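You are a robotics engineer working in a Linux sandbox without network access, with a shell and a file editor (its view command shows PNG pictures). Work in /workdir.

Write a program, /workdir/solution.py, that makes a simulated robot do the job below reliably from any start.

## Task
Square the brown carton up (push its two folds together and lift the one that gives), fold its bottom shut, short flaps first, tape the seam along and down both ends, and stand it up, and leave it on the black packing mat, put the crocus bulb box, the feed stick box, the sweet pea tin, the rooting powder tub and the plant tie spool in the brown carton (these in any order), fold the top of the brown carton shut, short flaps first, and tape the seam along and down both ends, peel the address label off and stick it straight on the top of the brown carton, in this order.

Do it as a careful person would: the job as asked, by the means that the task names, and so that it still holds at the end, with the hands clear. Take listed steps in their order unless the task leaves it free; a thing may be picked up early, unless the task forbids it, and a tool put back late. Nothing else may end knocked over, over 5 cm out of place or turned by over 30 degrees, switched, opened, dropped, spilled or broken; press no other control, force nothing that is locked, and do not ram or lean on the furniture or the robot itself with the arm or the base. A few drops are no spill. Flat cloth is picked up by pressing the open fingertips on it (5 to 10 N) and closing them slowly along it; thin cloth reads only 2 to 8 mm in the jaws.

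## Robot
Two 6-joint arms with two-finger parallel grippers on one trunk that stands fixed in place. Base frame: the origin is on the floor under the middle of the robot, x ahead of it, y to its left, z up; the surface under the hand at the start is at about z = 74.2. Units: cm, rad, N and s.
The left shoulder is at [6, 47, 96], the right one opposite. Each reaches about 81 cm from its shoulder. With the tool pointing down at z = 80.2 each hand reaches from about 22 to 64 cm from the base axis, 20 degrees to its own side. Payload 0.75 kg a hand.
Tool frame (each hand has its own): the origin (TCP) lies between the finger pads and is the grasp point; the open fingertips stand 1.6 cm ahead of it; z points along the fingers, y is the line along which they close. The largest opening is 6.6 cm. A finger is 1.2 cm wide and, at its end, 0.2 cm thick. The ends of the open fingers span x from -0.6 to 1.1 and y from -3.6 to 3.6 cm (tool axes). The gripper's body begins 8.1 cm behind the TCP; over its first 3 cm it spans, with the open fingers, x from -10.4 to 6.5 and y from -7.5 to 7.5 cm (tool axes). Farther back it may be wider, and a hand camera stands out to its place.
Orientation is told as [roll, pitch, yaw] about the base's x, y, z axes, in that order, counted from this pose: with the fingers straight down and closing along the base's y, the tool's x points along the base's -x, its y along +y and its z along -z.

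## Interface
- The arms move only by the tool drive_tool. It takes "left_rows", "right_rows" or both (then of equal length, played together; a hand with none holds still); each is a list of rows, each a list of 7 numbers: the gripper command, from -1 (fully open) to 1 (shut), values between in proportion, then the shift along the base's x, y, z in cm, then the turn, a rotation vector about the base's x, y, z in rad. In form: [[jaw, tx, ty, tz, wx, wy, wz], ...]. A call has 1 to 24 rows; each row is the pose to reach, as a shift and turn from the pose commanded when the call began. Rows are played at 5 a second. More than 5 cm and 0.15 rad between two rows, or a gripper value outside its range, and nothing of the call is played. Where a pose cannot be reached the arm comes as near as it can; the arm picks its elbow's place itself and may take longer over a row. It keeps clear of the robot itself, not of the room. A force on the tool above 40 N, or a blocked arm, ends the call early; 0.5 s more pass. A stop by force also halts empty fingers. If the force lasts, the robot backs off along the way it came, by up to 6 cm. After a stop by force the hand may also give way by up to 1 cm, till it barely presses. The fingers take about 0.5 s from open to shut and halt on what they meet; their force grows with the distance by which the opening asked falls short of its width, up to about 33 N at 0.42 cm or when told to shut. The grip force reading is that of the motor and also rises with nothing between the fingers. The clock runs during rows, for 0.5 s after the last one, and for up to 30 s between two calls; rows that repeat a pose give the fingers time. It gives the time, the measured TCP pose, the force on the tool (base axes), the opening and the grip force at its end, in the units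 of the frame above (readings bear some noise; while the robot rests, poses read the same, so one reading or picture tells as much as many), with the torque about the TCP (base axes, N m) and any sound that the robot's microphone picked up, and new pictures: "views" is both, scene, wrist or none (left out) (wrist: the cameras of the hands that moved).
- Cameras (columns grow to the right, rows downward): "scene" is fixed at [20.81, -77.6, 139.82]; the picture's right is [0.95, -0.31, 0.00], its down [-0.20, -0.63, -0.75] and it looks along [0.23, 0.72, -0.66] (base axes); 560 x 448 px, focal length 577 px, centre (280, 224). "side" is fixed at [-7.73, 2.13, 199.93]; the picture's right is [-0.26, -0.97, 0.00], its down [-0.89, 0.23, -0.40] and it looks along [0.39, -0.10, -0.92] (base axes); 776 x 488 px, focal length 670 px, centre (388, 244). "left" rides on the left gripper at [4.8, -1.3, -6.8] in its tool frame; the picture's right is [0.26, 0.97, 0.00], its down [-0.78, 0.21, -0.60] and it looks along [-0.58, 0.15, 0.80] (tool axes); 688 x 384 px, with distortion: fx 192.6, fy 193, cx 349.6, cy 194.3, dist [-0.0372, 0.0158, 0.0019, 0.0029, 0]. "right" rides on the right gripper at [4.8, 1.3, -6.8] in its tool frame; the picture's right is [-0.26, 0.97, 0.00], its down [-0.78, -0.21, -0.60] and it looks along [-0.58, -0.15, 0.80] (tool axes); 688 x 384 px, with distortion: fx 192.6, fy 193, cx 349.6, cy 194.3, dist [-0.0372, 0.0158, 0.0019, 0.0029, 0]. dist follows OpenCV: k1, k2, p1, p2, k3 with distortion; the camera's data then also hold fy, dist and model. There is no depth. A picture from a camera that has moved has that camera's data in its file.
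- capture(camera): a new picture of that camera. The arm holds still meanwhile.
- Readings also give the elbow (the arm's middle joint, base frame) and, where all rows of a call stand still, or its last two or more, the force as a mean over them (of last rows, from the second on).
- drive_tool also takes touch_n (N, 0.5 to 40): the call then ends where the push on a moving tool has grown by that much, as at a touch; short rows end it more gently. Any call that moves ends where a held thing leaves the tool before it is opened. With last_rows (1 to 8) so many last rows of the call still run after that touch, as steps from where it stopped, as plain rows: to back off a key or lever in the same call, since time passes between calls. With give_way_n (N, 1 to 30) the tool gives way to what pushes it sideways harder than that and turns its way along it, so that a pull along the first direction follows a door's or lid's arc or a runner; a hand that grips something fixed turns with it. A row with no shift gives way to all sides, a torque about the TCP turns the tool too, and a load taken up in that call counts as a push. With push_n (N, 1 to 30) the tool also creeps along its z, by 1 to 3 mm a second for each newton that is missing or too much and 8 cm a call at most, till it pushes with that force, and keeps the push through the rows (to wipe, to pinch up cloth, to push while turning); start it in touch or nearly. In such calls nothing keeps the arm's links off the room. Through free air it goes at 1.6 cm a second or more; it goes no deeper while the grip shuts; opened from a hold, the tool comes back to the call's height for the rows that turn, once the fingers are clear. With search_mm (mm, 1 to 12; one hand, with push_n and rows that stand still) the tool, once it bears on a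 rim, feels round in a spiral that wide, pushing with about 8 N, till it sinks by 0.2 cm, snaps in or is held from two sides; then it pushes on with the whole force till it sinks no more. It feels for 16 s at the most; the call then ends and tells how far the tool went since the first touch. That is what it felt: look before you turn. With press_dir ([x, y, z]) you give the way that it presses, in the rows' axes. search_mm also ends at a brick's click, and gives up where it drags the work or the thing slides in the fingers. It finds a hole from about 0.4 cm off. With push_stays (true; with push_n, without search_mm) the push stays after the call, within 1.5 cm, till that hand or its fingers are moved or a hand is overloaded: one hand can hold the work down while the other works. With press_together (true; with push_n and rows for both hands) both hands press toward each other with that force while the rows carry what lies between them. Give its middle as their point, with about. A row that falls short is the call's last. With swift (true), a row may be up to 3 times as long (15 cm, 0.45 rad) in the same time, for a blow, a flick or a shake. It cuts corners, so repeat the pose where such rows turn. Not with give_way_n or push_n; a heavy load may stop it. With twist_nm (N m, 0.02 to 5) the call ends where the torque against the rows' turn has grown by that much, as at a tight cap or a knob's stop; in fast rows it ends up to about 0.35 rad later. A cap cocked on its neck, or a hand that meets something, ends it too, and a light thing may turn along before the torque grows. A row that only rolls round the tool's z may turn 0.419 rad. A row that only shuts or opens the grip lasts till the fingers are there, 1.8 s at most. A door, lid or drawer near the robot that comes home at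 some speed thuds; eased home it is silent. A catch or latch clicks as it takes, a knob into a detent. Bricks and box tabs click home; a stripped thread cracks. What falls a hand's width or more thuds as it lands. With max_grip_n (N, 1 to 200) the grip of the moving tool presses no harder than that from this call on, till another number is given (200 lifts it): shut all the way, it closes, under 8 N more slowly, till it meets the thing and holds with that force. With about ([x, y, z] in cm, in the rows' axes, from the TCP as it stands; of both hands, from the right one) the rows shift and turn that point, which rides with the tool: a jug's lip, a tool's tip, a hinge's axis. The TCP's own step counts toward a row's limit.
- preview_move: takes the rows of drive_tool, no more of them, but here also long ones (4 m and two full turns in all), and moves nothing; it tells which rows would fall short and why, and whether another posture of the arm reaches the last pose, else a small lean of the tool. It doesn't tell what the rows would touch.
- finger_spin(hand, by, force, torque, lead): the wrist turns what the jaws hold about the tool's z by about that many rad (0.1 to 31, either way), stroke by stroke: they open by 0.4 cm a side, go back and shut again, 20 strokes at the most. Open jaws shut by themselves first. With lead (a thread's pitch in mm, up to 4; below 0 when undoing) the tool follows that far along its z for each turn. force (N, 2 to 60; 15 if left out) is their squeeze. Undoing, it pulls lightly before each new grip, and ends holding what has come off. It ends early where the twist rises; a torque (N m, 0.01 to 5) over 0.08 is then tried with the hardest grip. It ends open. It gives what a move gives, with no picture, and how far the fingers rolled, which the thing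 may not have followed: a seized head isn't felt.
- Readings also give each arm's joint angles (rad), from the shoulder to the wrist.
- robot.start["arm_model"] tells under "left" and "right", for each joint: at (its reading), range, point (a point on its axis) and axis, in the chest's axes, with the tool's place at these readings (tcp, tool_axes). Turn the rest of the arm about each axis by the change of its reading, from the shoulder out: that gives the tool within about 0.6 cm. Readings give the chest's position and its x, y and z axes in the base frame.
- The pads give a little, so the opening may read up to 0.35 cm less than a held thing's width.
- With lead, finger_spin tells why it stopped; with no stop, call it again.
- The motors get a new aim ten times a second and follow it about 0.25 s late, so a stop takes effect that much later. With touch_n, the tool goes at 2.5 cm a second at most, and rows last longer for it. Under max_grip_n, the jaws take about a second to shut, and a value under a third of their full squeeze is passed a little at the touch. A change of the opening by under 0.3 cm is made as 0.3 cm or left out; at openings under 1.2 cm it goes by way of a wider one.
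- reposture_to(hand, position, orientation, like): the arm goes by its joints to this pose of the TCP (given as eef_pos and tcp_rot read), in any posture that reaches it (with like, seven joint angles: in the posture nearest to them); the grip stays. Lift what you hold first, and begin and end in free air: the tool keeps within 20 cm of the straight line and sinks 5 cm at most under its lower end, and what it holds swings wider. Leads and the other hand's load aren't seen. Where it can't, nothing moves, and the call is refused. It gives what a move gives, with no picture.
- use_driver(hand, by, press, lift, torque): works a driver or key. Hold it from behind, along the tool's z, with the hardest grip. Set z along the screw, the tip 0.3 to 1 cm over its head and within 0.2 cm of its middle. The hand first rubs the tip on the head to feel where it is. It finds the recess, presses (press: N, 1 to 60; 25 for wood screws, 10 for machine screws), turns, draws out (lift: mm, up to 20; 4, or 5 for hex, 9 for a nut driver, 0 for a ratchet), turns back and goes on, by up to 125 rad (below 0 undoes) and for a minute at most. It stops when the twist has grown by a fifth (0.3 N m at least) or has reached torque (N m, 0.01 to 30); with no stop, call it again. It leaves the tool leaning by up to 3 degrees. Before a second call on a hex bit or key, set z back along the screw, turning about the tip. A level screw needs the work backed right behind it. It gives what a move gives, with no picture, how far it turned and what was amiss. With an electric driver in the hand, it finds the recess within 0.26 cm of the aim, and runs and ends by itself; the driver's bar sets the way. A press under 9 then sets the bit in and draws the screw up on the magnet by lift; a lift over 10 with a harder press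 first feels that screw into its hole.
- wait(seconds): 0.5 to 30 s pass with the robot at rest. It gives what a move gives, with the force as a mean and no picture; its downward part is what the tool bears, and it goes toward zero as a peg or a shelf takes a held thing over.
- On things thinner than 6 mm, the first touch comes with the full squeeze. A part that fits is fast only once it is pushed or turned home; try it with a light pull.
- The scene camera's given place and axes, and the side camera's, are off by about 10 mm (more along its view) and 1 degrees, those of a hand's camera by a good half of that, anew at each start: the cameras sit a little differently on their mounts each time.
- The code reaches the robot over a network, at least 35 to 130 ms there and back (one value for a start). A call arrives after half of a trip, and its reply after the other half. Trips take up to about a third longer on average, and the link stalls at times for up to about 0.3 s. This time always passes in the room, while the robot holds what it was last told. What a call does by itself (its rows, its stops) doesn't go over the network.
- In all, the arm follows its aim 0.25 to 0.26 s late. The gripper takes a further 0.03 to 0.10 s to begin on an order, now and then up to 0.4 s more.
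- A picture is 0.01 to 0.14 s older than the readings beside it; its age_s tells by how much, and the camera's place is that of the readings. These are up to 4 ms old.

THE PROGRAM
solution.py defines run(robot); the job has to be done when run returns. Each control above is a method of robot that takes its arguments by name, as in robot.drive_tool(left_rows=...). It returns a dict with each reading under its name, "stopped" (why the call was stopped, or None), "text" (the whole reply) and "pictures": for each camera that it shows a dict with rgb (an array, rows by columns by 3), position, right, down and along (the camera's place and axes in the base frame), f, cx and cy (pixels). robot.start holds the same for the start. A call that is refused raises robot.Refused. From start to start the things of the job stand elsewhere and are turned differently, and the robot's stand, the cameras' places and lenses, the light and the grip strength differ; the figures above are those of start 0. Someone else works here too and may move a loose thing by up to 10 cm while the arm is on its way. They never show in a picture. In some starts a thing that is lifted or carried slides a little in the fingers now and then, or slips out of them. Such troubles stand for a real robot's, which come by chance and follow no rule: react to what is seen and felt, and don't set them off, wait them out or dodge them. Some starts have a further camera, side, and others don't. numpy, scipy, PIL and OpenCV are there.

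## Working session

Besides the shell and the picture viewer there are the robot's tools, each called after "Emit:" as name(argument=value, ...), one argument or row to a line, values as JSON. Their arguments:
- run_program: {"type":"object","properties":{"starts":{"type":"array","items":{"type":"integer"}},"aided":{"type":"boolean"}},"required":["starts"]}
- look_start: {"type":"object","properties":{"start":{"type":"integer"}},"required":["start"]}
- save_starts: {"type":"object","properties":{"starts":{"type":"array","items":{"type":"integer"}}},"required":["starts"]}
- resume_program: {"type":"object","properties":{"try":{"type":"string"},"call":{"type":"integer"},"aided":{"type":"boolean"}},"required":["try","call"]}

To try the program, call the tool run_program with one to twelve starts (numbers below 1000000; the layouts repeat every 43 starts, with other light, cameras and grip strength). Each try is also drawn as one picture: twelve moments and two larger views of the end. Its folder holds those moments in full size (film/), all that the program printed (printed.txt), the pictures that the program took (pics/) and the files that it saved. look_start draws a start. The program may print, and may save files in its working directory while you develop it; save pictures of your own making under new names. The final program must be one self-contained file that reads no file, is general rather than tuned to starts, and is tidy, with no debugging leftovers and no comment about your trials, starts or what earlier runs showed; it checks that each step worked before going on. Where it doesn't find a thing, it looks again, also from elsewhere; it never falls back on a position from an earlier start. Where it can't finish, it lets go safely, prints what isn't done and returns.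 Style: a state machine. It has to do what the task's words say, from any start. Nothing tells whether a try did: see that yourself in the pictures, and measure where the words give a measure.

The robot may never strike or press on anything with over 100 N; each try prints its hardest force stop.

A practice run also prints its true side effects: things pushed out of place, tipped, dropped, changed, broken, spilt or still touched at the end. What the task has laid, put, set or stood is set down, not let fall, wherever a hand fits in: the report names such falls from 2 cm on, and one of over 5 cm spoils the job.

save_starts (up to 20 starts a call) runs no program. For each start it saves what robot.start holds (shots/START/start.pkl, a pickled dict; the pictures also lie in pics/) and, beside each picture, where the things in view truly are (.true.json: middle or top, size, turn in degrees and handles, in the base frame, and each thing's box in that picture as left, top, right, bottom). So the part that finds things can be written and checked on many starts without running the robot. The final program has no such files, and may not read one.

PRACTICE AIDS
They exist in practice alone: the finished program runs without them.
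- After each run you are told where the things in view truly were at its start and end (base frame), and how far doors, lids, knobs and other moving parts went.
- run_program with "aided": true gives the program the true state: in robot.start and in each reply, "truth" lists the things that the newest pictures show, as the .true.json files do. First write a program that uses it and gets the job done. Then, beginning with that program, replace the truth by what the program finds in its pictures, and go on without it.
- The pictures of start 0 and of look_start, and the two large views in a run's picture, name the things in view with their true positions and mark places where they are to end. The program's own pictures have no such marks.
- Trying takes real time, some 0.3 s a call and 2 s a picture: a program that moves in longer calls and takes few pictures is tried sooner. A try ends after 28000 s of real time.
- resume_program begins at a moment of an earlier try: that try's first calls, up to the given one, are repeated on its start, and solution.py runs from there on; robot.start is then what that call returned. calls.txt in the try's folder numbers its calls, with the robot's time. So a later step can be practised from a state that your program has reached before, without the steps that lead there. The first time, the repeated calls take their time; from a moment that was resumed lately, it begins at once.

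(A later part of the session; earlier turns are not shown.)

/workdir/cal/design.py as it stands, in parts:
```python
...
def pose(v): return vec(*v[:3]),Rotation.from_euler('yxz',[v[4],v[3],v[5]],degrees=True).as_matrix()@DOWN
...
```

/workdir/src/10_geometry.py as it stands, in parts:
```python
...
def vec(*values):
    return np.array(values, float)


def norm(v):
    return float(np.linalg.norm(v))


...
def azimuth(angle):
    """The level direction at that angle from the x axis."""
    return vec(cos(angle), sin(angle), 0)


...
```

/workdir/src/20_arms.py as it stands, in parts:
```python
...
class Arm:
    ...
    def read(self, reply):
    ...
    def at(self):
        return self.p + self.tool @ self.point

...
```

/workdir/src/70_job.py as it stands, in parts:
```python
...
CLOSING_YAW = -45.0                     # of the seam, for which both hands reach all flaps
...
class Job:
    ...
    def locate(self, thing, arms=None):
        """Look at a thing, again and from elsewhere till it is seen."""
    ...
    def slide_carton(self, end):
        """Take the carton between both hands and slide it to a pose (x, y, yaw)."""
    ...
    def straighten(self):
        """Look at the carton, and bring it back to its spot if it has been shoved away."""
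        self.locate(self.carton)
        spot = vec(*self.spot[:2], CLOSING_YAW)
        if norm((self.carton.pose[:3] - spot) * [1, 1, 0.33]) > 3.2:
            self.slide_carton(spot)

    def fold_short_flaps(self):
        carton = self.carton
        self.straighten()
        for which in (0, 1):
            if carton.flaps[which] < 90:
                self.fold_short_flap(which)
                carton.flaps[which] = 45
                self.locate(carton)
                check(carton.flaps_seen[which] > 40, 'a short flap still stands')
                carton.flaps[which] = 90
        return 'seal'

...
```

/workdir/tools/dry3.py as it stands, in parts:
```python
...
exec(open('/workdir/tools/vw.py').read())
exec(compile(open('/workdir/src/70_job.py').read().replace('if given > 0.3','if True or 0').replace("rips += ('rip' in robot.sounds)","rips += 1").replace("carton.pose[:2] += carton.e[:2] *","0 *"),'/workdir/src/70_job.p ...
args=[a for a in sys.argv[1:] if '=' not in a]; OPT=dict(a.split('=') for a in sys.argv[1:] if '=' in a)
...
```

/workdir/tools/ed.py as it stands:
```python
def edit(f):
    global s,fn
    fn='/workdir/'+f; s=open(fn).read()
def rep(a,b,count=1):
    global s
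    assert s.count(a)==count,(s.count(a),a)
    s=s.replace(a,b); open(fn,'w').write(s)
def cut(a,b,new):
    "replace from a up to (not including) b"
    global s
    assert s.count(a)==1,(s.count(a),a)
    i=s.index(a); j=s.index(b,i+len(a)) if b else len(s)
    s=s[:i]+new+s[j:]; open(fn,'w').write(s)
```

Emit:
resume_program(
  try="144_start44",
  call=110,
  aided=true,
)

```text
start 44: the program ran to its end; ended at 216 s after 23 calls; force stops 0; side effects: none; picture: runs/171_start44/film.png
truly, at the start (base frame, cm): brown carton middle [43.5, -4.5, 74.4], turned -90.0 degrees; black packing mat top [43.5, -12.0, 74.2], turned 90.0 degrees; crocus bulb box middle [33.4, 26.6, 76.0], turned -2.0 degrees; brown carton inside top [39.0, -4.5, 82.0], turned -90.0 degrees; feed stick box middle [45.0, 17.5, 75.2], turned -87.0 degrees; sweet pea tin middle [54.8, 19.4, 75.1], turned -78.0 degrees; rooting powder tub middle [63.9, 13.9, 76.0], turned 16.0 degrees; plant tie spool middle [47.3, 27.4, 76.0], turned 109.0 degrees; address label middle [66.5, -22.0, 81.5], turned -90.0 degrees; brown carton back bottom flap middle [34.6, -19.5, 75.3], turned to 0.0 degrees (shut 90.0, open 0.0); brown carton front bottom flap middle [34.6, -4.5, 74.4], turned to 0.0 degrees (shut 90.0, open 0.0); brown carton back wall middle [43.5, -19.5, 75.3], turned to 178.0 degrees (shut 90.0, open 0.0); brown carton left bottom flap middle [35.0, -1.0, 75.0], turned to 0.0 degrees (shut 90.0, open 0.0); brown carton left wall middle [43.5, -1.0, 75.0], turned to 2.0 degrees (shut 90.0, open 0.0); brown carton back top flap middle [52.4, -19.5, 75.3], turned to 0.0 degrees (shut 90.0, open 0.0); brown carton front top flap middle [52.4, -4.5, 74.4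], turned to 0.0 degrees (shut 90.0, open 0.0)
truly, at the end (base frame, cm): brown carton middle [45.0, -4.6, 86.8], turned 137.0 degrees; black packing mat top [43.5, -12.0, 74.2], turned 90.0 degrees; crocus bulb box middle [33.4, 26.6, 76.0], turned -2.0 degrees; brown carton inside top [39.8, -10.2, 91.3], turned 137.0 degrees; feed stick box middle [45.0, 17.5, 75.2], turned -87.0 degrees; sweet pea tin middle [54.8, 19.4, 75.1], turned -78.0 degrees; rooting powder tub middle [63.9, 13.9, 76.0], turned 16.0 degrees; plant tie spool middle [47.3, 27.4, 76.0], turned 109.0 degrees; address label middle [66.5, -22.0, 81.5], turned -90.0 degrees; brown carton back bottom flap middle [34.0, -15.4, 95.7], turned to -1.4 degrees (shut 90.0, open 0.0); brown carton front bottom flap middle [45.0, -4.6, 95.7], turned to 0.2 degrees (shut 90.0, open 0.0); brown carton back wall middle [34.0, -15.4, 86.8], turned to 92.6 degrees (shut 90.0, open 0.0); brown carton right bottom flap middle [34.0, -5.0, 91.3], turned to 93.9 degrees (shut 90.0, open 0.0); brown carton right wall middle [31.4, -2.3, 86.8], turned to 87.4 degrees (shut 90.0, open 0.0); brown carton back top flap middle [34.1, -15.3, 78.0], turned to 1.2 degrees (shut 90.0, open 0.0); brown carton left bottom flap middle [45.0, -14.9, 91.2], turned to 94.8 degrees (shut 90.0, open 0.0)
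truly, parts that move: brown carton back bottom flap turns from 90 (shut) to 0 (open) degrees: 0 at the start, -1.4 to 0 on the way, -1.4 at the end; brown carton front bottom flap turns from 90 (shut) to 0 (open) degrees: 0 at the start, 0 to 0.2 on the way, 0.2 at the end; brown carton back wall turns from 90 (shut) to 0 (open) degrees: 178 at the start, 92.3 to 178 on the way, 92.6 at the end; brown carton left bottom flap turns from 90 (shut) to 0 (open) degrees: 0 at the start, 0 to 94.8 on the way, 94.8 at the end; brown carton left wall turns from 90 (shut) to 0 (open) degrees: 2 at the start, 2 to 87.7 on the way, 87.7 at the end; brown carton back top flap turns from 90 (shut) to 0 (open) degrees: 0 at the start, 0 to 1.2 on the way, 1.2 at the end; brown carton front top flap turns from 90 (shut) to 0 (open) degrees: 0 at the start, 0 to 0.8 on the way, 0.7 at the end; brown carton right bottom flap turns from 90 (shut) to 0 (open) degrees: 94 at the start, 93.9 to 94 on the way, 93.9 at the end
13:02:01 end #133 t216 real 15
```

```bash
cd /workdir && cat runs/171*/log.txt | cut -c1-200; ls runs/171*/pics | tail -20
```

```text
== #110 t198 r0 x_slide
#114 see carton [ 39.7 -10.2 -43.3   0.3  90.   90.    0.    0.7] q1.6 moved 0.1 carton off [ 0.  -0.   0.3]_[44.9 -4.6 86.8] y137 t90 bbf-1 bw92 fbf0 lbf94 lw87 rbf94 rw87
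# 117 (0, 0, 0.7) [-0.  -0.1  0. ] [-0.1 -0.1  0.1] carton off [ 0.  -0.   0.3]
# 120 (0, 2) [-0.2 -0.5 -0.2] [ 0.  -0.   0.1] carton off [-0.1 -0.1 -0.7]
# 123 (0, 6) [-0.1 -0.4 -0.1] [0.  0.1 0.1] carton off [ 0.  -0.  -0.7]
# 126 (0, 10) [-0.2 -0.3 -0.2] [-0.   0.2  0.2] carton off [-0.   0.  -0.7]
# 129 (np.float64(1.0), 10) [-0.2 -0.4 -0.2] [-0.1  0.1  0.1] carton off [0.1 0.2 0.3]
# 132 (1, 0, 5, 6) [ 0.   0.2 -0.1] [-0.1 -0.1 -0.1] carton off [0.1 0.  0.3]
end #133 t216 real 15
144_scene.json
144_scene.png
145_left.json
145_left.png
147_scene.json
147_scene.png
148_left.json
148_left.png
150_scene.json
150_scene.png
151_left.json
151_left.png
153_scene.json
153_scene.png
154_left.json
154_left.png
156_scene.json
156_scene.png
157_left.json
157_left.png
```

```bash
cd /workdir && cat > tmp/e.py <<'EOF'
exec(open('tools/ed.py').read()); edit('src/70_job.py')
cut('''        """Look at the carton, and bring it back to its spot''','''    def fold_short_flaps''','''        """Look at the carton, and bring it back in line with its spot if it has been shoved aside or askew."""
        carton, across = self.carton, azimuth(CLOSING_YAW + 90)
        self.locate(carton)
        in_line = vec(*(carton.at() + across * ((self.spot - carton.at()) @ across))[:2], CLOSING_YAW)
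        if norm((carton.pose[:3] - in_line) * [1, 1, 0.33]) > 3.2:
            self.slide_carton(in_line)

''')
EOF
python3 tmp/e.py && ./mk QUIET=1 SIDE=1 tmp/look.py
```

```text
(no output)
```

Emit:
run_program(
  starts=[45,49,51,55,57,59,60,61,62,63,64,65],
  aided=true,
)

```text
start 45: the program ran to its end; ended at 1146 s after 680 calls; force stops 0; side effects: none; picture: runs/172_start45/film.png
truly, at the start (base frame, cm): brown carton middle [36.2, -11.1, 74.4], turned -73.0 degrees; black packing mat top [43.5, -17.0, 74.2], turned 90.0 degrees; crocus bulb box middle [34.3, 7.1, 76.1], turned 172.0 degrees; brown carton inside top [32.0, -12.5, 82.0], turned -73.0 degrees; feed stick box middle [59.5, 22.8, 75.2], turned -48.0 degrees; sweet pea tin middle [46.3, 9.3, 75.1], turned 21.0 degrees; rooting powder tub middle [61.1, -2.6, 76.0], turned 120.0 degrees; plant tie spool middle [62.3, -15.4, 76.0], turned -76.0 degrees; address label middle [68.2, -29.1, 81.5], turned -79.0 degrees; brown carton back bottom flap middle [32.2, -28.1, 75.3], turned to 0.0 degrees (shut 90.0, open 0.0); brown carton back wall middle [40.7, -25.4, 75.3], turned to 178.0 degrees (shut 90.0, open 0.0); brown carton front bottom flap middle [27.8, -13.8, 74.4], turned to 0.0 degrees (shut 90.0, open 0.0); brown carton back top flap middle [49.2, -22.8, 75.3], turned to 0.0 degrees (shut 90.0, open 0.0); brown carton left bottom flap middle [27.1, -10.3, 75.0], turned to 0.0 degrees (shut 90.0, open 0.0); brown carton left wall middle [35.2, -7.8, 75.0], turned to 2.0 degrees (shut 90.0, open 0.0); brown carton front top flap middle [44.7, -8.5, 74.4], turned to 0.0 degrees (shut 90.0, open 0.0)
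truly, at the end (base frame, cm): brown carton middle [36.0, -17.0, 79.4], turned 132.0 degrees; black packing mat top [43.5, -17.0, 74.2], turned 90.0 degrees; crocus bulb box middle [39.5, -15.1, 76.8], turned -46.0 degrees; brown carton inside top [41.7, -11.9, 75.0], turned 132.0 degrees; feed stick box middle [45.0, -10.5, 76.0], turned 130.0 degrees; sweet pea tin middle [44.3, -10.5, 78.3], turned 134.0 degrees; rooting powder tub middle [40.4, -14.8, 80.8], turned 15.0 degrees; plant tie spool middle [44.9, -10.5, 81.4], turned -118.0 degrees; address label middle [68.2, -29.1, 81.5], turned -79.0 degrees; red tape gun middle [46.1, -46.3, 76.9], turned 11.0 degrees; brown carton front top flap middle [34.3, -18.5, 87.6], turned to -36.5 degrees (shut 90.0, open 0.0); hanging planter middle [62.0, 31.0, 121.1], turned 90.0 degrees; tube plug middle [54.6, 54.4, 74.7], turned -90.0 degrees; brown carton left top flap middle [46.4, -17.3, 83.4], turned to 101.5 degrees (shut 90.0, open 0.0); brown carton left wall middle [49.0, -20.0, 79.4], turned to 87.7 degrees (shut 90.0, open 0.0)
truly, parts that move: brown carton back bottom flap turns from 90 (shut) to 0 (open) degrees: 0 at the start, -3.7 to 90.5 on the way, 90 at the end; brown carton back wall turns from 90 (shut) to 0 (open) degrees: 178 at the start, 45 to 178 on the way, 92.3 at the end; brown carton front bottom flap turns from 90 (shut) to 0 (open) degrees: 0 at the start, 0 to 90.5 on the way, 90 at the end; brown carton back top flap turns from 90 (shut) to 0 (open) degrees: 0 at the start, -74.2 to 6.7 on the way, -39.2 at the end; brown carton left bottom flap turns from 90 (shut) to 0 (open) degrees: 0 at the start, 0 to 156.7 on the way, 89.7 at the end; brown carton left wall turns from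 90 (shut) to 0 (open) degrees: 2 at the start, 2 to 135 on the way, 87.7 at the end; brown carton front top flap turns from 90 (shut) to 0 (open) degrees: 0 at the start, -69.9 to 2.1 on the way, -36.5 at the end; brown carton left top flap turns from 90 (shut) to 0 (open) degrees: 0 at the start, -0.4 to 161.9 on the way, 101.5 at the end
13:04:08 fold_short_flaps: a short flap still stands
 fold_short_flaps: a short flap still stands
 fold_short_flaps: a short flap still stands
 fold_short_flaps: a short flap still stands
 fold_short_flaps: a short flap still stands
 fold_short_flaps: a short flap still stands
 Traceback Failed it did not work in 6 tries [('step', 2122)]
 end #680 t1146 real 944

start 49: the program ran to its end; ended at 1138 s after 620 calls; force stops 0; side effects: none; picture: runs/172_start49/film.png
truly, at the start (base frame, cm): brown carton middle [38.5, -14.5, 74.4], turned -90.0 degrees; black packing mat top [38.5, -22.0, 74.2], turned 90.0 degrees; crocus bulb box middle [27.1, 14.5, 76.0], turned 120.0 degrees; brown carton inside top [34.0, -14.5, 82.0], turned -90.0 degrees; feed stick box middle [40.0, 7.5, 75.2], turned -87.0 degrees; sweet pea tin middle [52.8, 9.1, 75.1], turned 77.0 degrees; rooting powder tub middle [57.0, 0.0, 76.0], turned -90.0 degrees; plant tie spool middle [47.7, 1.2, 76.2], turned 81.0 degrees; address label middle [61.5, -32.0, 81.5], turned -90.0 degrees; brown carton back wall middle [38.5, -29.5, 75.3], turned to 178.0 degrees (shut 90.0, open 0.0); brown carton back top flap middle [47.4, -29.5, 75.3], turned to 0.0 degrees (shut 90.0, open 0.0); brown carton right wall middle [38.5, -33.0, 74.6], turned to 2.0 degrees (shut 90.0, open 0.0); brown carton right top flap middle [47.0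, -33.0, 74.6], turned to -0.0 degrees (shut 90.0, open 0.0); brown carton front top flap middle [47.4, -14.5, 74.4], turned to 0.0 degrees (shut 90.0, open 0.0); brown carton left wall middle [38.5, -11.0, 75.0], turned to 2.0 degrees (shut 90.0, open 0.0); brown carton back bottom flap middle [29.6, -29.5, 75.3], turned to 0.0 degrees (shut 90.0, open 0.0)
truly, at the end (base frame, cm): brown carton middle [40.7, -18.9, 79.4], turned -165.0 degrees; black packing mat top [38.5, -22.0, 74.2], turned 90.0 degrees; address label middle [38.3, -12.0, 84.7], turned -75.0 degrees; brown carton right top flap middle [31.2, -13.4, 83.8], turned to 95.3 degrees (shut 90.0, open 0.0); brown carton right wall middle [27.6, -14.6, 79.4], turned to 87.4 degrees (shut 90.0, open 0.0); brown carton front top flap middle [39.7, -15.3, 84.5], turned to 90.3 degrees (shut 90.0, open 0.0); brown carton back top flap middle [37.0, -8.0, 84.5], turned to 90.4 degrees (shut 90.0, open 0.0); brown carton back wall middle [36.0, -4.3, 79.4], turned to 92.6 degrees (shut 90.0, open 0.0); brown carton left top flap middle [45.5, -9.8, 83.9], turned to 93.7 degrees (shut 90.0, open 0.0); brown carton left wall middle [49.2, -8.6, 79.4], turned to 87.4 degrees (shut 90.0, open 0.0); hanging planter middle [57.0, 26.0, 121.1], turned 90.0 degrees; red tape gun middle [42.8, -50.3, 76.9], turned 2.0 degrees
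truly, parts that move: brown carton back wall turns from 90 (shut) to 0 (open) degrees: 178 at the start, 45 to 178 on the way, 92.6 at the end; brown carton back top flap turns from 90 (shut) to 0 (open) degrees: 0 at the start, -73.1 to 90.5 on the way, 90.4 at the end; brown carton right wall turns from 90 (shut) to 0 (open) degrees: 2 at the start, 2 to 135 on the way, 87.4 at the end; brown carton right top flap turns from 90 (shut) to 0 (open) degrees: -0 at the start, -0 to 159.6 on the way, 95.3 at the end; brown carton front top flap turns from 90 (shut) to 0 (open) degrees: 0 at the start, -70.2 to 90.4 on the way, 90.3 at the end; brown carton left wall turns from 90 (shut) to 0 (open) degrees: 2 at the start, 2 to 135 on the way, 87.4 at the end; brown carton back bottom flap turns from 90 (shut) to 0 (open) degrees: 0 at the start, -2 to 90.5 on the way, 90 at the end; brown carton left top flap turns from 90 (shut) to 0 (open) degrees: 0 at the start, -1 to 157.8 on the way, 93.7 at the end
13:03:26 end #620 t1137 real 970

start 51: the program ran to its end; ended at 1117 s after 634 calls; force stops 0; side effects: none; picture: runs/172_start51/film.png
truly, at the start (base frame, cm): brown carton middle [43.5, 0.5, 74.4], turned -90.0 degrees; black packing mat top [43.5, -7.0, 74.2], turned 90.0 degrees; crocus bulb box middle [33.1, 24.5, 76.0], turned 45.0 degrees; brown carton inside top [39.0, 0.5, 82.0], turned -90.0 degrees; feed stick box middle [45.0, 22.5, 75.2], turned -87.0 degrees; sweet pea tin middle [62.1, 8.4, 75.1], turned -88.0 degrees; rooting powder tub middle [61.2, 18.4, 76.0], turned -54.0 degrees; plant tie spool middle [61.0, 26.7, 76.0], turned -120.0 degrees; address label middle [66.5, -17.0, 81.5], turned -90.0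 degrees; brown carton left bottom flap middle [35.0, 4.0, 75.0], turned to 0.0 degrees (shut 90.0, open 0.0); brown carton left wall middle [43.5, 4.0, 75.0], turned to 2.0 degrees (shut 90.0, open 0.0); brown carton front bottom flap middle [34.6, 0.5, 74.4], turned to 0.0 degrees (shut 90.0, open 0.0); brown carton back bottom flap middle [34.6, -14.5, 75.3], turned to 0.0 degrees (shut 90.0, open 0.0); hanging planter middle [62.0, 41.0, 121.1], turned 90.0 degrees; brown carton left top flap middle [52.0, 4.0, 75.0], turned to 0.0 degrees (shut 90.0, open 0.0); brown carton back wall middle [43.5, -14.5, 75.3], turned to 178.0 degrees (shut 90.0, open 0.0)
truly, at the end (base frame, cm): brown carton middle [44.9, -3.4, 79.4], turned -165.0 degrees; black packing mat top [43.5, -7.0, 74.2], turned 90.0 degrees; address label middle [42.8, 3.5, 84.7], turned -74.0 degrees; brown carton right top flap middle [35.4, 2.1, 83.9], turned to 93.3 degrees (shut 90.0, open 0.0); brown carton right wall middle [31.8, 0.9, 79.4], turned to 87.4 degrees (shut 90.0, open 0.0); brown carton front top flap middle [43.9, 0.3, 84.5], turned to 90.4 degrees (shut 90.0, open 0.0); brown carton back top flap middle [41.2, 7.5, 84.5], turned to 90.4 degrees (shut 90.0, open 0.0); brown carton back wall middle [40.2, 11.2, 79.4], turned to 92.6 degrees (shut 90.0, open 0.0); brown carton left top flap middle [49.7, 5.7, 83.7], turned to 96.2 degrees (shut 90.0, open 0.0); hanging planter middle [62.0, 41.0, 121.1], turned 90.0 degrees; brown carton left wall middle [53.3, 6.9, 79.4], turned to 87.4 degrees (shut 90.0, open 0.0); red tape gun middle [49.5, -34.3, 76.9], turned 11.0 degrees; leaflet middle [77.9, 12.0, 87.3], turned -90.0 degrees
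truly, parts that move: brown carton left bottom flap turns from 90 (shut) to 0 (open) degrees: 0 at the start, 0 to 158.9 on the way, 89.7 at the end; brown carton left wall turns from 90 (shut) to 0 (open) degrees: 2 at the start, 2 to 135 on the way, 87.4 at the end; brown carton front bottom flap turns from 90 (shut) to 0 (open) degrees: 0 at the start, 0 to 90.5 on the way, 90 at the end; brown carton back bottom flap turns from 90 (shut) to 0 (open) degrees: 0 at the start, -2.1 to 90.5 on the way, 90 at the end; brown carton left top flap turns from 90 (shut) to 0 (open) degrees: 0 at the start, -1.1 to 161.2 on the way, 96.2 at the end; brown carton back wall turns from 90 (shut) to 0 (open) degrees: 178 at the start, 45 to 178 on the way, 92.6 at the end; brown carton back top flap turns from 90 (shut) to 0 (open) degrees: 0 at the start, -76.1 to 90.4 on the way, 90.4 at the end; brown carton right bottom flap turns from 90 (shut) to 0 (open) degrees: -0 at the start, -0 to 161.4 on the way, 89.7 at the end
13:03:44 make_room: the crocus bulb box has moved
 end #634 t1117 real 994

start 55: the program ran to its end; ended at 1141 s after 647 calls; force stops 0; side effects: none; picture: runs/172_start55/film.png
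truly, at the start (base frame, cm): brown carton middle [38.8, -14.9, 74.4], turned -98.0 degrees; black packing mat top [43.5, -17.0, 74.2], turned 90.0 degrees; crocus bulb box middle [33.1, 9.8, 76.0], turned 179.0 degrees; brown carton inside top [34.4, -14.3, 82.0], turned -98.0 degrees; feed stick box middle [43.9, 19.2, 75.2], turned -71.0 degrees; sweet pea tin middle [51.1, 6.9, 75.3], turned 144.0 degrees; rooting powder tub middle [59.9, 10.0, 76.0], turned -78.0 degrees; plant tie spool middle [61.0, -8.6, 76.1], turned 159.0 degrees; address label middle [63.0, -27.5, 81.5], turned -90.0 degrees; brown carton back wall middle [36.7, -29.8, 75.3], turned to 178.0 degrees (shut 90.0, open 0.0); brown carton back bottom flap middle [27.9, -28.5, 75.3], turned to 0.0 degrees (shut 90.0, open 0.0); brown carton left wall middle [39.3, -11.4, 75.0], turned to 2.0 degrees (shut 90.0, open 0.0); brown carton front bottom flap middle [30.0, -13.7, 74.4], turned to 0.0 degrees (shut 90.0, open 0.0); brown carton left bottom flap middle [30.9, -10.3, 75.0], turned to 0.0 degrees (shut 90.0, open 0.0); brown carton back top flap middle [45.5, -31.0, 75.3], turned to 0.0 degrees (shut 90.0, open 0.0); brown carton front top flap middle [47.6, -16.1, 74.4], turned to 0.0 degrees (shut 90.0, open 0.0)
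truly, at the end (base frame, cm): brown carton middle [44.5, -13.8, 79.4], turned -165.0 degrees; black packing mat top [43.5, -17.0, 74.2], turned 90.0 degrees; address label middle [42.5, -6.6, 84.7], turned -76.0 degrees; brown carton right top flap middle [35.0, -8.2, 83.8], turned to 94.2 degrees (shut 90.0, open 0.0); brown carton right wall middle [31.4, -9.3, 79.4], turned to 87.5 degrees (shut 90.0, open 0.0); brown carton front top flap middle [43.5, -10.1, 84.5], turned to 90.3 degrees (shut 90.0, open 0.0); brown carton back top flap middle [40.9, -2.8, 84.5], turned to 90.4 degrees (shut 90.0, open 0.0); brown carton back wall middle [40.0, 0.9, 79.4], turned to 92.5 degrees (shut 90.0, open 0.0); brown carton left top flap middle [49.4, -4.7, 83.8], turned to 95.3 degrees (shut 90.0, open 0.0); hanging planter middle [62.0, 31.0, 121.1], turned 90.0 degrees; brown carton left wall middle [53.0, -3.6, 79.4], turned to 87.5 degrees (shut 90.0, open 0.0); leaflet middle [77.9, 2.0, 87.3], turned -90.0 degrees; label feeder middle [65.7, -27.5, 77.7], turned -90.0 degrees
truly, parts that move: brown carton back wall turns from 90 (shut) to 0 (open) degrees: 178 at the start, 45 to 178 on the way, 92.5 at the end; brown carton back bottom flap turns from 90 (shut) to 0 (open) degrees: 0 at the start, -1.8 to 90.5 on the way, 90 at the end; brown carton left wall turns from 90 (shut) to 0 (open) degrees: 2 at the start, 2 to 135 on the way, 87.5 at the end; brown carton front bottom flap turns from 90 (shut) to 0 (open) degrees: 0 at the start, 0 to 90.5 on the way, 90.1 at the end; brown carton left bottom flap turns from 90 (shut) to 0 (open) degrees: 0 at the start, 0 to 162.3 on the way, 89.7 at the end; brown carton back top flap turns from 90 (shut) to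 0 (open) degrees: 0 at the start, -74.6 to 90.4 on the way, 90.4 at the end; brown carton front top flap turns from 90 (shut) to 0 (open) degrees: 0 at the start, -68.9 to 90.5 on the way, 90.3 at the end; brown carton left top flap turns from 90 (shut) to 0 (open) degrees: 0 at the start, -0.1 to 159.8 on the way, 95.3 at the end
13:04:06 end #647 t1141 real 1000

start 57: the program ran to its end; ended at 962 s after 554 calls; force stops 0; side effects: none; picture: runs/172_start57/film.png
truly, at the start (base frame, cm): brown carton middle [43.5, -9.5, 74.4], turned -90.0 degrees; black packing mat top [43.5, -17.0, 74.2], turned 90.0 degrees; crocus bulb box middle [32.5, 18.8, 76.0], turned -115.0 degrees; brown carton inside top [39.0, -9.5, 82.0], turned -90.0 degrees; feed stick box middle [45.0, 12.5, 75.2], turned -87.0 degrees; sweet pea tin middle [53.0, 8.1, 75.2], turned -117.0 degrees; rooting powder tub middle [64.0, -10.7, 76.0], turned -69.0 degrees; plant tie spool middle [61.9, 14.8, 76.0], turned -19.0 degrees; address label middle [66.5, -27.0, 81.5], turned -90.0 degrees; brown carton left bottom flap middle [35.0, -6.0, 75.0], turned to 0.0 degrees (shut 90.0, open 0.0); brown carton left wall middle [43.5, -6.0, 75.0], turned to 2.0 degrees (shut 90.0, open 0.0); brown carton front bottom flap middle [34.6, -9.5, 74.4], turned to 0.0 degrees (shut 90.0, open 0.0); brown carton back bottom flap middle [34.6, -24.5, 75.3], turned to 0.0 degrees (shut 90.0, open 0.0); brown carton back wall middle [43.5, -24.5, 75.3], turned to 178.0 degrees (shut 90.0, open 0.0); brown carton right bottom flap middle [35.0, -28.0, 74.6], turned to -0.0 degrees (shut 90.0, open 0.0); brown carton left top flap middle [52.0, -6.0, 75.0], turned to 0.0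 degrees (shut 90.0, open 0.0)
truly, at the end (base frame, cm): brown carton middle [44.9, -4.7, 86.8], turned 139.0 degrees; crocus bulb box middle [33.7, 29.2, 76.0], turned -32.0 degrees; brown carton inside top [39.9, -10.5, 91.3], turned 139.0 degrees; feed stick box middle [45.0, 12.5, 75.2], turned -87.0 degrees; sweet pea tin middle [53.0, 8.1, 75.2], turned -117.0 degrees; rooting powder tub middle [55.1, 19.7, 76.0], turned -6.0 degrees; plant tie spool middle [61.9, 14.8, 76.0], turned -19.0 degrees; address label middle [66.5, -27.0, 81.5], turned -90.0 degrees; red tape gun middle [50.2, -47.7, 76.9], turned 3.0 degrees; brown carton back wall middle [34.3, -15.9, 86.8], turned to 92.6 degrees (shut 90.0, open 0.0); hanging planter middle [62.0, 31.0, 121.1], turned 90.0 degrees; brown carton back bottom flap middle [36.8, -13.0, 91.9], turned to 90.4 degrees (shut 90.0, open 0.0); brown carton left bottom flap middle [45.3, -15.0, 91.4], turned to 91.3 degrees (shut 90.0, open 0.0); brown carton left wall middle [48.0, -17.7, 86.8], turned to 87.4 degrees (shut 90.0, open 0.0); brown carton back top flap middle [34.3, -15.9, 78.0], turned to -0.5 degrees (shut 90.0, open 0.0); tube plug middle [54.6, 54.4, 74.7], turned -90.0 degrees
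truly, parts that move: brown carton left bottom flap turns from 90 (shut) to 0 (open) degrees: 0 at the start, 0 to 158.9 on the way, 91.3 at the end; brown carton left wall turns from 90 (shut) to 0 (open) degrees: 2 at the start, 2 to 135 on the way, 87.4 at the end; brown carton front bottom flap turns from 90 (shut) to 0 (open) degrees: 0 at the start, 0 to 90.4 on the way, 90.3 at the end; brown carton back bottom flap turns from 90 (shut) to 0 (open) degrees: 0 at the start, -2.2 to 90.5 on the way, 90.4 at the end; brown carton back wall turns from 90 (shut) to 0 (open) degrees: 178 at the start, 45 to 178 on the way, 92.6 at the end; brown carton right bottom flap turns from 90 (shut) to 0 (open) degrees: -0 at the start, -0 to 157.3 on the way, 93.6 at the end; brown carton left top flap turns from 90 (shut) to 0 (open) degrees: 0 at the start, 0 to 0 on the way, 0 at the end; brown carton right wall turns from 90 (shut) to 0 (open) degrees: 2 at the start, 2 to 135 on the way, 87.4 at the end
13:04:06 seal: the tape does not stick to an end wall
 seal: the tape does not stick to an end wall
 seal: the tape does not catch on an end wall
 seal: the tape does not stick to an end wall
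 seal: the tape does not stick to an end wall
 seal: the tape does not catch on an end wall
 Traceback Failed it did not work in 6 tries [('step', 2122)]
 end #554 t962 real 822

start 59: the program ran to its end; ended at 1266 s after 720 calls; force stops 0; side effects: none; picture: runs/172_start59/film.png
truly, at the start (base frame, cm): brown carton middle [38.1, 2.9, 74.4], turned -93.0 degrees; black packing mat top [43.5, -7.0, 74.2], turned 90.0 degrees; crocus bulb box middle [32.1, 22.2, 76.0], turned -94.0 degrees; brown carton inside top [33.7, 3.2, 82.0], turned -93.0 degrees; feed stick box middle [44.6, 26.9, 75.2], turned -101.0 degrees; sweet pea tin middle [54.9, 26.6, 75.1], turned 166.0 degrees; rooting powder tub middle [61.8, 15.8, 76.0], turned 102.0 degrees; plant tie spool middle [59.7, -4.8, 76.2], turned -25.0 degrees; address label middle [63.8, -18.9, 81.5], turned -101.0 degrees; brown carton back wall middle [37.3, -12.0, 75.3], turned to 178.0 degrees (shut 90.0, open 0.0); brown carton back bottom flap middle [28.4, -11.5, 75.3], turned to 0.0 degrees (shut 90.0, open 0.0); brown carton right wall middle [37.1, -15.6, 74.6], turned to 2.0 degrees (shut 90.0, open 0.0); brown carton right bottom flap middle [28.6, -15.1, 74.6], turned to -0.0 degrees (shut 90.0, open 0.0); brown carton back top flap middle [46.2, -12.5, 75.3], turned to 0.0 degrees (shut 90.0, open 0.0); brown carton front bottom flap middle [29.3, 3.4, 74.4], turned to 0.0 degrees (shut 90.0, open 0.0); brown carton left wall middle [38.3, 6.4, 75.0], turned to 2.0 degrees (shut 90.0, open 0.0)
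truly, at the end (base frame, cm): brown carton middle [45.3, -3.7, 79.4], turned -165.0 degrees; black packing mat top [43.5, -7.0, 74.2], turned 90.0 degrees; address label middle [43.2, 3.6, 84.7], turned -75.0 degrees; brown carton right top flap middle [36.0, 1.8, 83.9], turned to 93.2 degrees (shut 90.0, open 0.0); brown carton right wall middle [32.4, 0.8, 79.4], turned to 89.3 degrees (shut 90.0, open 0.0); brown carton front top flap middle [44.3, 0.0, 84.5], turned to 90.4 degrees (shut 90.0, open 0.0); brown carton back top flap middle [42.1, 7.4, 84.5], turned to 90.5 degrees (shut 90.0, open 0.0); brown carton back wall middle [41.1, 11.1, 79.4], turned to 90.7 degrees (shut 90.0, open 0.0); brown carton left top flap middle [50.3, 5.6, 83.8], turned to 94.8 degrees (shut 90.0, open 0.0); hanging planter middle [62.0, 41.0, 121.1], turned 90.0 degrees; brown carton left wall middle [54.0, 6.7, 79.4], turned to 89.3 degrees (shut 90.0, open 0.0); leaflet middle [77.9, 12.0, 87.3], turned -90.0 degrees; red tape gun middle [46.1, -38.3, 76.9], turned -6.0 degrees; label feeder middle [66.4, -19.4, 77.7], turned -101.0 degrees
truly, parts that move: brown carton back wall turns from 90 (shut) to 0 (open) degrees: 178 at the start, 45.3 to 178 on the way, 90.7 at the end; brown carton back bottom flap turns from 90 (shut) to 0 (open) degrees: 0 at the start, -2.3 to 90.7 on the way, 90 at the end; brown carton right wall turns from 90 (shut) to 0 (open) degrees: 2 at the start, 2 to 134.7 on the way, 89.3 at the end; brown carton right bottom flap turns from 90 (shut) to 0 (open) degrees: -0 at the start, -0 to 157.2 on the way, 89.7 at the end; brown carton back top flap turns from 90 (shut) to 0 (open) degrees: 0 at the start, -71.2 to 90.5 on the way, 90.5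 at the end; brown carton front bottom flap turns from 90 (shut) to 0 (open) degrees: 0 at the start, 0 to 90.7 on the way, 90.1 at the end; brown carton left wall turns from 90 (shut) to 0 (open) degrees: 2 at the start, 2 to 134.7 on the way, 89.3 at the end; brown carton left bottom flap turns from 90 (shut) to 0 (open) degrees: 0 at the start, 0 to 158.3 on the way, 89.7 at the end
13:04:07 make_room: the crocus bulb box has moved
 seal: the tape does not stick to an end wall
 end #720 t1266 real 1057

start 60: the program ran to its end; ended at 878 s after 562 calls; force stops 0; side effects: none; picture: runs/172_start60/film.png
truly, at the start (base frame, cm): brown carton middle [43.5, -14.5, 74.4], turned -90.0 degrees; black packing mat top [43.5, -22.0, 74.2], turned 90.0 degrees; crocus bulb box middle [36.0, 7.0, 76.0], turned -87.0 degrees; brown carton inside top [39.0, -14.5, 82.0], turned -90.0 degrees; feed stick box middle [44.6, 16.6, 75.2], turned 74.0 degrees; sweet pea tin middle [60.1, 10.6, 75.1], turned 23.0 degrees; rooting powder tub middle [37.4, 16.3, 76.0], turned 176.0 degrees; plant tie spool middle [48.0, 5.6, 76.0], turned 43.0 degrees; address label middle [66.5, -32.0, 81.5], turned -90.0 degrees; brown carton front bottom flap middle [34.6, -14.5, 74.4], turned to 0.0 degrees (shut 90.0, open 0.0); brown carton left bottom flap middle [35.0, -11.0, 75.0], turned to 0.0 degrees (shut 90.0, open 0.0); brown carton back bottom flap middle [34.6, -29.5, 75.3], turned to 0.0 degrees (shut 90.0, open 0.0); brown carton left wall middle [43.5, -11.0, 75.0], turned to 2.0 degrees (shut 90.0, open 0.0); brown carton back wall middle [43.5, -29.5, 75.3], turned to 178.0 degrees (shut 90.0, open 0.0); brown carton right bottom flap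 middle [35.0, -33.0, 74.6], turned to -0.0 degrees (shut 90.0, open 0.0); brown carton right wall middle [43.5, -33.0, 74.6], turned to 2.0 degrees (shut 90.0, open 0.0)
truly, at the end (base frame, cm): brown carton middle [34.6, -16.4, 79.4], turned 132.0 degrees; black packing mat top [43.5, -22.0, 74.2], turned 90.0 degrees; crocus bulb box middle [37.4, -13.6, 76.9], turned 134.0 degrees; feed stick box middle [42.7, -8.9, 76.1], turned -49.0 degrees; sweet pea tin middle [42.1, -8.5, 78.4], turned -48.0 degrees; rooting powder tub middle [38.3, -12.9, 80.9], turned 96.0 degrees; plant tie spool middle [48.0, 5.6, 76.0], turned 43.0 degrees; address label middle [66.5, -32.0, 81.5], turned -90.0 degrees; brown carton front top flap middle [32.9, -17.9, 87.6], turned to -36.4 degrees (shut 90.0, open 0.0); red tape gun middle [48.1, -50.5, 76.9], turned 5.0 degrees; brown carton left top flap middle [47.6, -19.4, 87.9], turned to -0.5 degrees (shut 90.0, open 0.0); hanging planter middle [62.0, 26.0, 121.1], turned 90.0 degrees; tube plug middle [54.6, 49.4, 74.7], turned -90.0 degrees; brown carton left wall middle [47.6, -19.4, 79.4], turned to 87.9 degrees (shut 90.0, open 0.0)
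truly, parts that move: brown carton front bottom flap turns from 90 (shut) to 0 (open) degrees: 0 at the start, 0 to 90.5 on the way, 90.3 at the end; brown carton left bottom flap turns from 90 (shut) to 0 (open) degrees: 0 at the start, 0 to 157.5 on the way, 90 at the end; brown carton back bottom flap turns from 90 (shut) to 0 (open) degrees: 0 at the start, -5 to 90.5 on the way, 90.1 at the end; brown carton left wall turns from 90 (shut) to 0 (open) degrees: 2 at the start, 2 to 135 on the way, 87.9 at the end; brown carton back wall turns from 90 (shut) to 0 (open) degrees: 178 at the start, 45 to 178 on the way, 92.1 at the end; brown carton right bottom flap turns from 90 (shut) to 0 (open) degrees: -0 at the start, -0 to 157.1 on the way, 90 at the end; brown carton right wall turns from 90 (shut) to 0 (open) degrees: 2 at the start, 2 to 135 on the way, 87.9 at the end; brown carton back top flap turns from 90 (shut) to 0 (open) degrees: 0 at the start, -73.7 to 1.8 on the way, -38.9 at the end
13:03:45 pack: the plant tie spool is not where it was
 pack: the plant tie spool is not where it was
 pack: the plant tie spool is not where it was
 pack: the plant tie spool is not where it was
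 pack: the plant tie spool is not where it was
 pack: the plant tie spool is not where it was
 Traceback Failed it did not work in 6 tries [('step', 2122)]
 end #562 t878 real 854

start 61: the program ran to its end; ended at 1529 s after 840 calls; force stops 0; side effects: none; picture: runs/172_start61/film.png
truly, at the start (base frame, cm): brown carton middle [37.6, -15.1, 74.4], turned -87.0 degrees; black packing mat top [43.5, -17.0, 74.2], turned 90.0 degrees; crocus bulb box middle [37.7, 21.1, 76.0], turned -90.0 degrees; brown carton inside top [33.1, -15.3, 82.0], turned -87.0 degrees; feed stick box middle [53.8, 15.9, 75.2], turned -87.0 degrees; sweet pea tin middle [33.1, 8.0, 75.2], turned 76.0 degrees; rooting powder tub middle [62.7, 11.5, 76.0], turned -163.0 degrees; plant tie spool middle [60.3, -6.4, 76.1], turned 158.0 degrees; address label middle [69.7, -31.1, 81.5], turned -91.0 degrees; brown carton back wall middle [38.4, -30.1, 75.3], turned to 178.0 degrees (shut 90.0, open 0.0); brown carton back bottom flap middle [29.5, -30.5, 75.3], turned to 0.0 degrees (shut 90.0, open 0.0); brown carton front bottom flap middle [28.7, -15.6, 74.4], turned to 0.0 degrees (shut 90.0, open 0.0); brown carton left wall middle [37.4, -11.6, 75.0], turned to 2.0 degrees (shut 90.0, open 0.0); brown carton left bottom flap middle [28.9, -12.1, 75.0], turned to 0.0 degrees (shut 90.0, open 0.0); brown carton back top flap middle [47.3, -29.6, 75.3], turned to 0.0 degrees (shut 90.0, open 0.0); brown carton front top flap middle [46.4, -14.6, 74.4], turned to 0.0 degrees (shut 90.0, open 0.0)
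truly, at the end (base frame, cm): brown carton middle [45.7, -13.0, 79.4], turned -165.0 degrees; black packing mat top [43.5, -17.0, 74.2], turned 90.0 degrees; address label middle [43.5, -5.8, 84.7], turned -75.0 degrees; brown carton right top flap middle [36.3, -7.4, 83.9], turned to 93.3 degrees (shut 90.0, open 0.0); brown carton right wall middle [32.6, -8.6, 79.4], turned to 87.4 degrees (shut 90.0, open 0.0); brown carton front top flap middle [44.7, -9.3, 84.5], turned to 90.3 degrees (shut 90.0, open 0.0); brown carton back top flap middle [42.1, -2.1, 84.5], turned to 90.4 degrees (shut 90.0, open 0.0); brown carton back wall middle [41.1, 1.6, 79.4], turned to 92.6 degrees (shut 90.0, open 0.0); brown carton left top flap middle [50.6, -3.9, 83.8], turned to 94.9 degrees (shut 90.0, open 0.0); hanging planter middle [62.0, 31.0, 121.1], turned 90.0 degrees; brown carton left wall middle [54.2, -2.8, 79.4], turned to 87.4 degrees (shut 90.0, open 0.0); leaflet middle [77.9, 2.0, 87.3], turned -90.0 degrees
truly, parts that move: brown carton back wall turns from 90 (shut) to 0 (open) degrees: 178 at the start, 45.1 to 178 on the way, 92.6 at the end; brown carton back bottom flap turns from 90 (shut) to 0 (open) degrees: 0 at the start, -2.8 to 90.5 on the way, 90 at the end; brown carton front bottom flap turns from 90 (shut) to 0 (open) degrees: 0 at the start, -0.1 to 90.4 on the way, 90 at the end; brown carton left wall turns from 90 (shut) to 0 (open) degrees: 2 at the start, 2 to 134.9 on the way, 87.4 at the end; brown carton left bottom flap turns from 90 (shut) to 0 (open) degrees: 0 at the start, 0 to 156.7 on the way, 89.7 at the end; brown carton back top flap turns from 90 (shut) to 0 (open) degrees: 0 at the start, -72.2 to 90.4 on the way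, 90.4 at the end; brown carton front top flap turns from 90 (shut) to 0 (open) degrees: 0 at the start, -69.7 to 90.5 on the way, 90.3 at the end; brown carton left top flap turns from 90 (shut) to 0 (open) degrees: 0 at the start, -0.8 to 159.6 on the way, 94.9 at the end
13:03:47 put_gun_away: the left arm cannot reach [49. -4. 98.]
 seal: the tape does not stick to an end wall
 seal: the tape does not stick along the seam
 seal: the tape does not stick to an end wall
 end #840 t1529 real 1263

start 62: the program ran to its end; ended at 1060 s after 631 calls; force stops 0; side effects: none; picture: runs/172_start62/film.png
truly, at the start (base frame, cm): brown carton middle [38.5, -14.5, 74.4], turned -90.0 degrees; black packing mat top [38.5, -22.0, 74.2], turned 90.0 degrees; crocus bulb box middle [38.4, 2.7, 76.1], turned -5.0 degrees; brown carton inside top [34.0, -14.5, 82.0], turned -90.0 degrees; feed stick box middle [41.9, 13.3, 75.2], turned 29.0 degrees; sweet pea tin middle [54.9, 10.0, 75.1], turned -132.0 degrees; rooting powder tub middle [58.0, -13.9, 76.0], turned 23.0 degrees; plant tie spool middle [49.9, 1.5, 76.1], turned -15.0 degrees; address label middle [61.5, -32.0, 81.5], turned -90.0 degrees; hanging planter middle [57.0, 26.0, 121.1], turned 90.0 degrees; brown carton back bottom flap middle [29.6, -29.5, 75.3], turned to 0.0 degrees (shut 90.0, open 0.0); brown carton back wall middle [38.5, -29.5, 75.3], turned to 178.0 degrees (shut 90.0, open 0.0); brown carton right bottom flap middle [30.0, -33.0, 74.6], turned to -0.0 degrees (shut 90.0, open 0.0); brown carton right wall middle [38.5, -33.0, 74.6], turned to 2.0 degrees (shut 90.0, open 0.0); brown carton left wall middle [38.5, -11.0, 75.0], turned to 2.0 degrees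 (shut 90.0, open 0.0); brown carton left bottom flap middle [30.0, -11.0, 75.0], turned to 0.0 degrees (shut 90.0, open 0.0)
truly, at the end (base frame, cm): brown carton middle [33.1, -20.7, 79.4], turned 132.0 degrees; black packing mat top [38.5, -22.0, 74.2], turned 90.0 degrees; crocus bulb box middle [36.5, -18.9, 76.8], turned 135.0 degrees; brown carton inside top [38.8, -15.6, 75.0], turned 132.0 degrees; feed stick box middle [42.0, -14.5, 76.0], turned 135.0 degrees; sweet pea tin middle [41.4, -14.2, 78.3], turned -45.0 degrees; rooting powder tub middle [37.8, -18.6, 80.8], turned -22.0 degrees; plant tie spool middle [41.8, -14.1, 81.4], turned -150.0 degrees; address label middle [61.5, -32.0, 81.5], turned -90.0 degrees; brown carton front top flap middle [31.4, -22.3, 87.5], turned to -37.5 degrees (shut 90.0, open 0.0); red tape gun middle [43.0, -50.8, 76.9], turned 4.0 degrees; hanging planter middle [57.0, 26.0, 121.1], turned 90.0 degrees; tube plug middle [49.6, 49.4, 74.7], turned -90.0 degrees; brown carton left top flap middle [43.5, -20.9, 83.6], turned to 98.3 degrees (shut 90.0, open 0.0); brown carton left wall middle [46.1, -23.6, 79.4], turned to 87.4 degrees (shut 90.0, open 0.0); brown carton front bottom flap middle [36.0, -18.2, 74.4], turned to 90.0 degrees (shut 90.0, open 0.0)
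truly, parts that move: brown carton back bottom flap turns from 90 (shut) to 0 (open) degrees: 0 at the start, -3.7 to 90.4 on the way, 90 at the end; brown carton back wall turns from 90 (shut) to 0 (open) degrees: 178 at the start, 45 to 178 on the way, 92.6 at the end; brown carton right bottom flap turns from 90 (shut) to 0 (open) degrees: -0 at the start, -0 to 158.8 on the way, 90 at the end; brown carton right wall turns from 90 (shut) to 0 (open) degrees: 2 at the start, 2 to 135 on the way, 87.4 at the end; brown carton left wall turns from 90 (shut) to 0 (open) degrees: 2 at the start, 2 to 135 on the way, 87.4 at the end; brown carton left bottom flap turns from 90 (shut) to 0 (open) degrees: 0 at the start, 0 to 156.8 on the way, 89.7 at the end; brown carton front bottom flap turns from 90 (shut) to 0 (open) degrees: 0 at the start, 0 to 90.4 on the way, 90 at the end; brown carton front top flap turns from 90 (shut) to 0 (open) degrees: 0 at the start, -72 to 2 on the way, -37.5 at the end
13:03:26 fold_short_flaps: a short flap still stands
 fold_short_flaps: a short flap still stands
 fold_short_flaps: a short flap still stands
 fold_short_flaps: a short flap still stands
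 fold_short_flaps: a short flap still stands
 fold_short_flaps: a short flap still stands
 Traceback Failed it did not work in 6 tries [('step', 2122)]
 end #631 t1060 real 922

start 63: the program ran to its end; ended at 1503 s after 851 calls; force stops 0; side effects: none; picture: runs/172_start63/film.png
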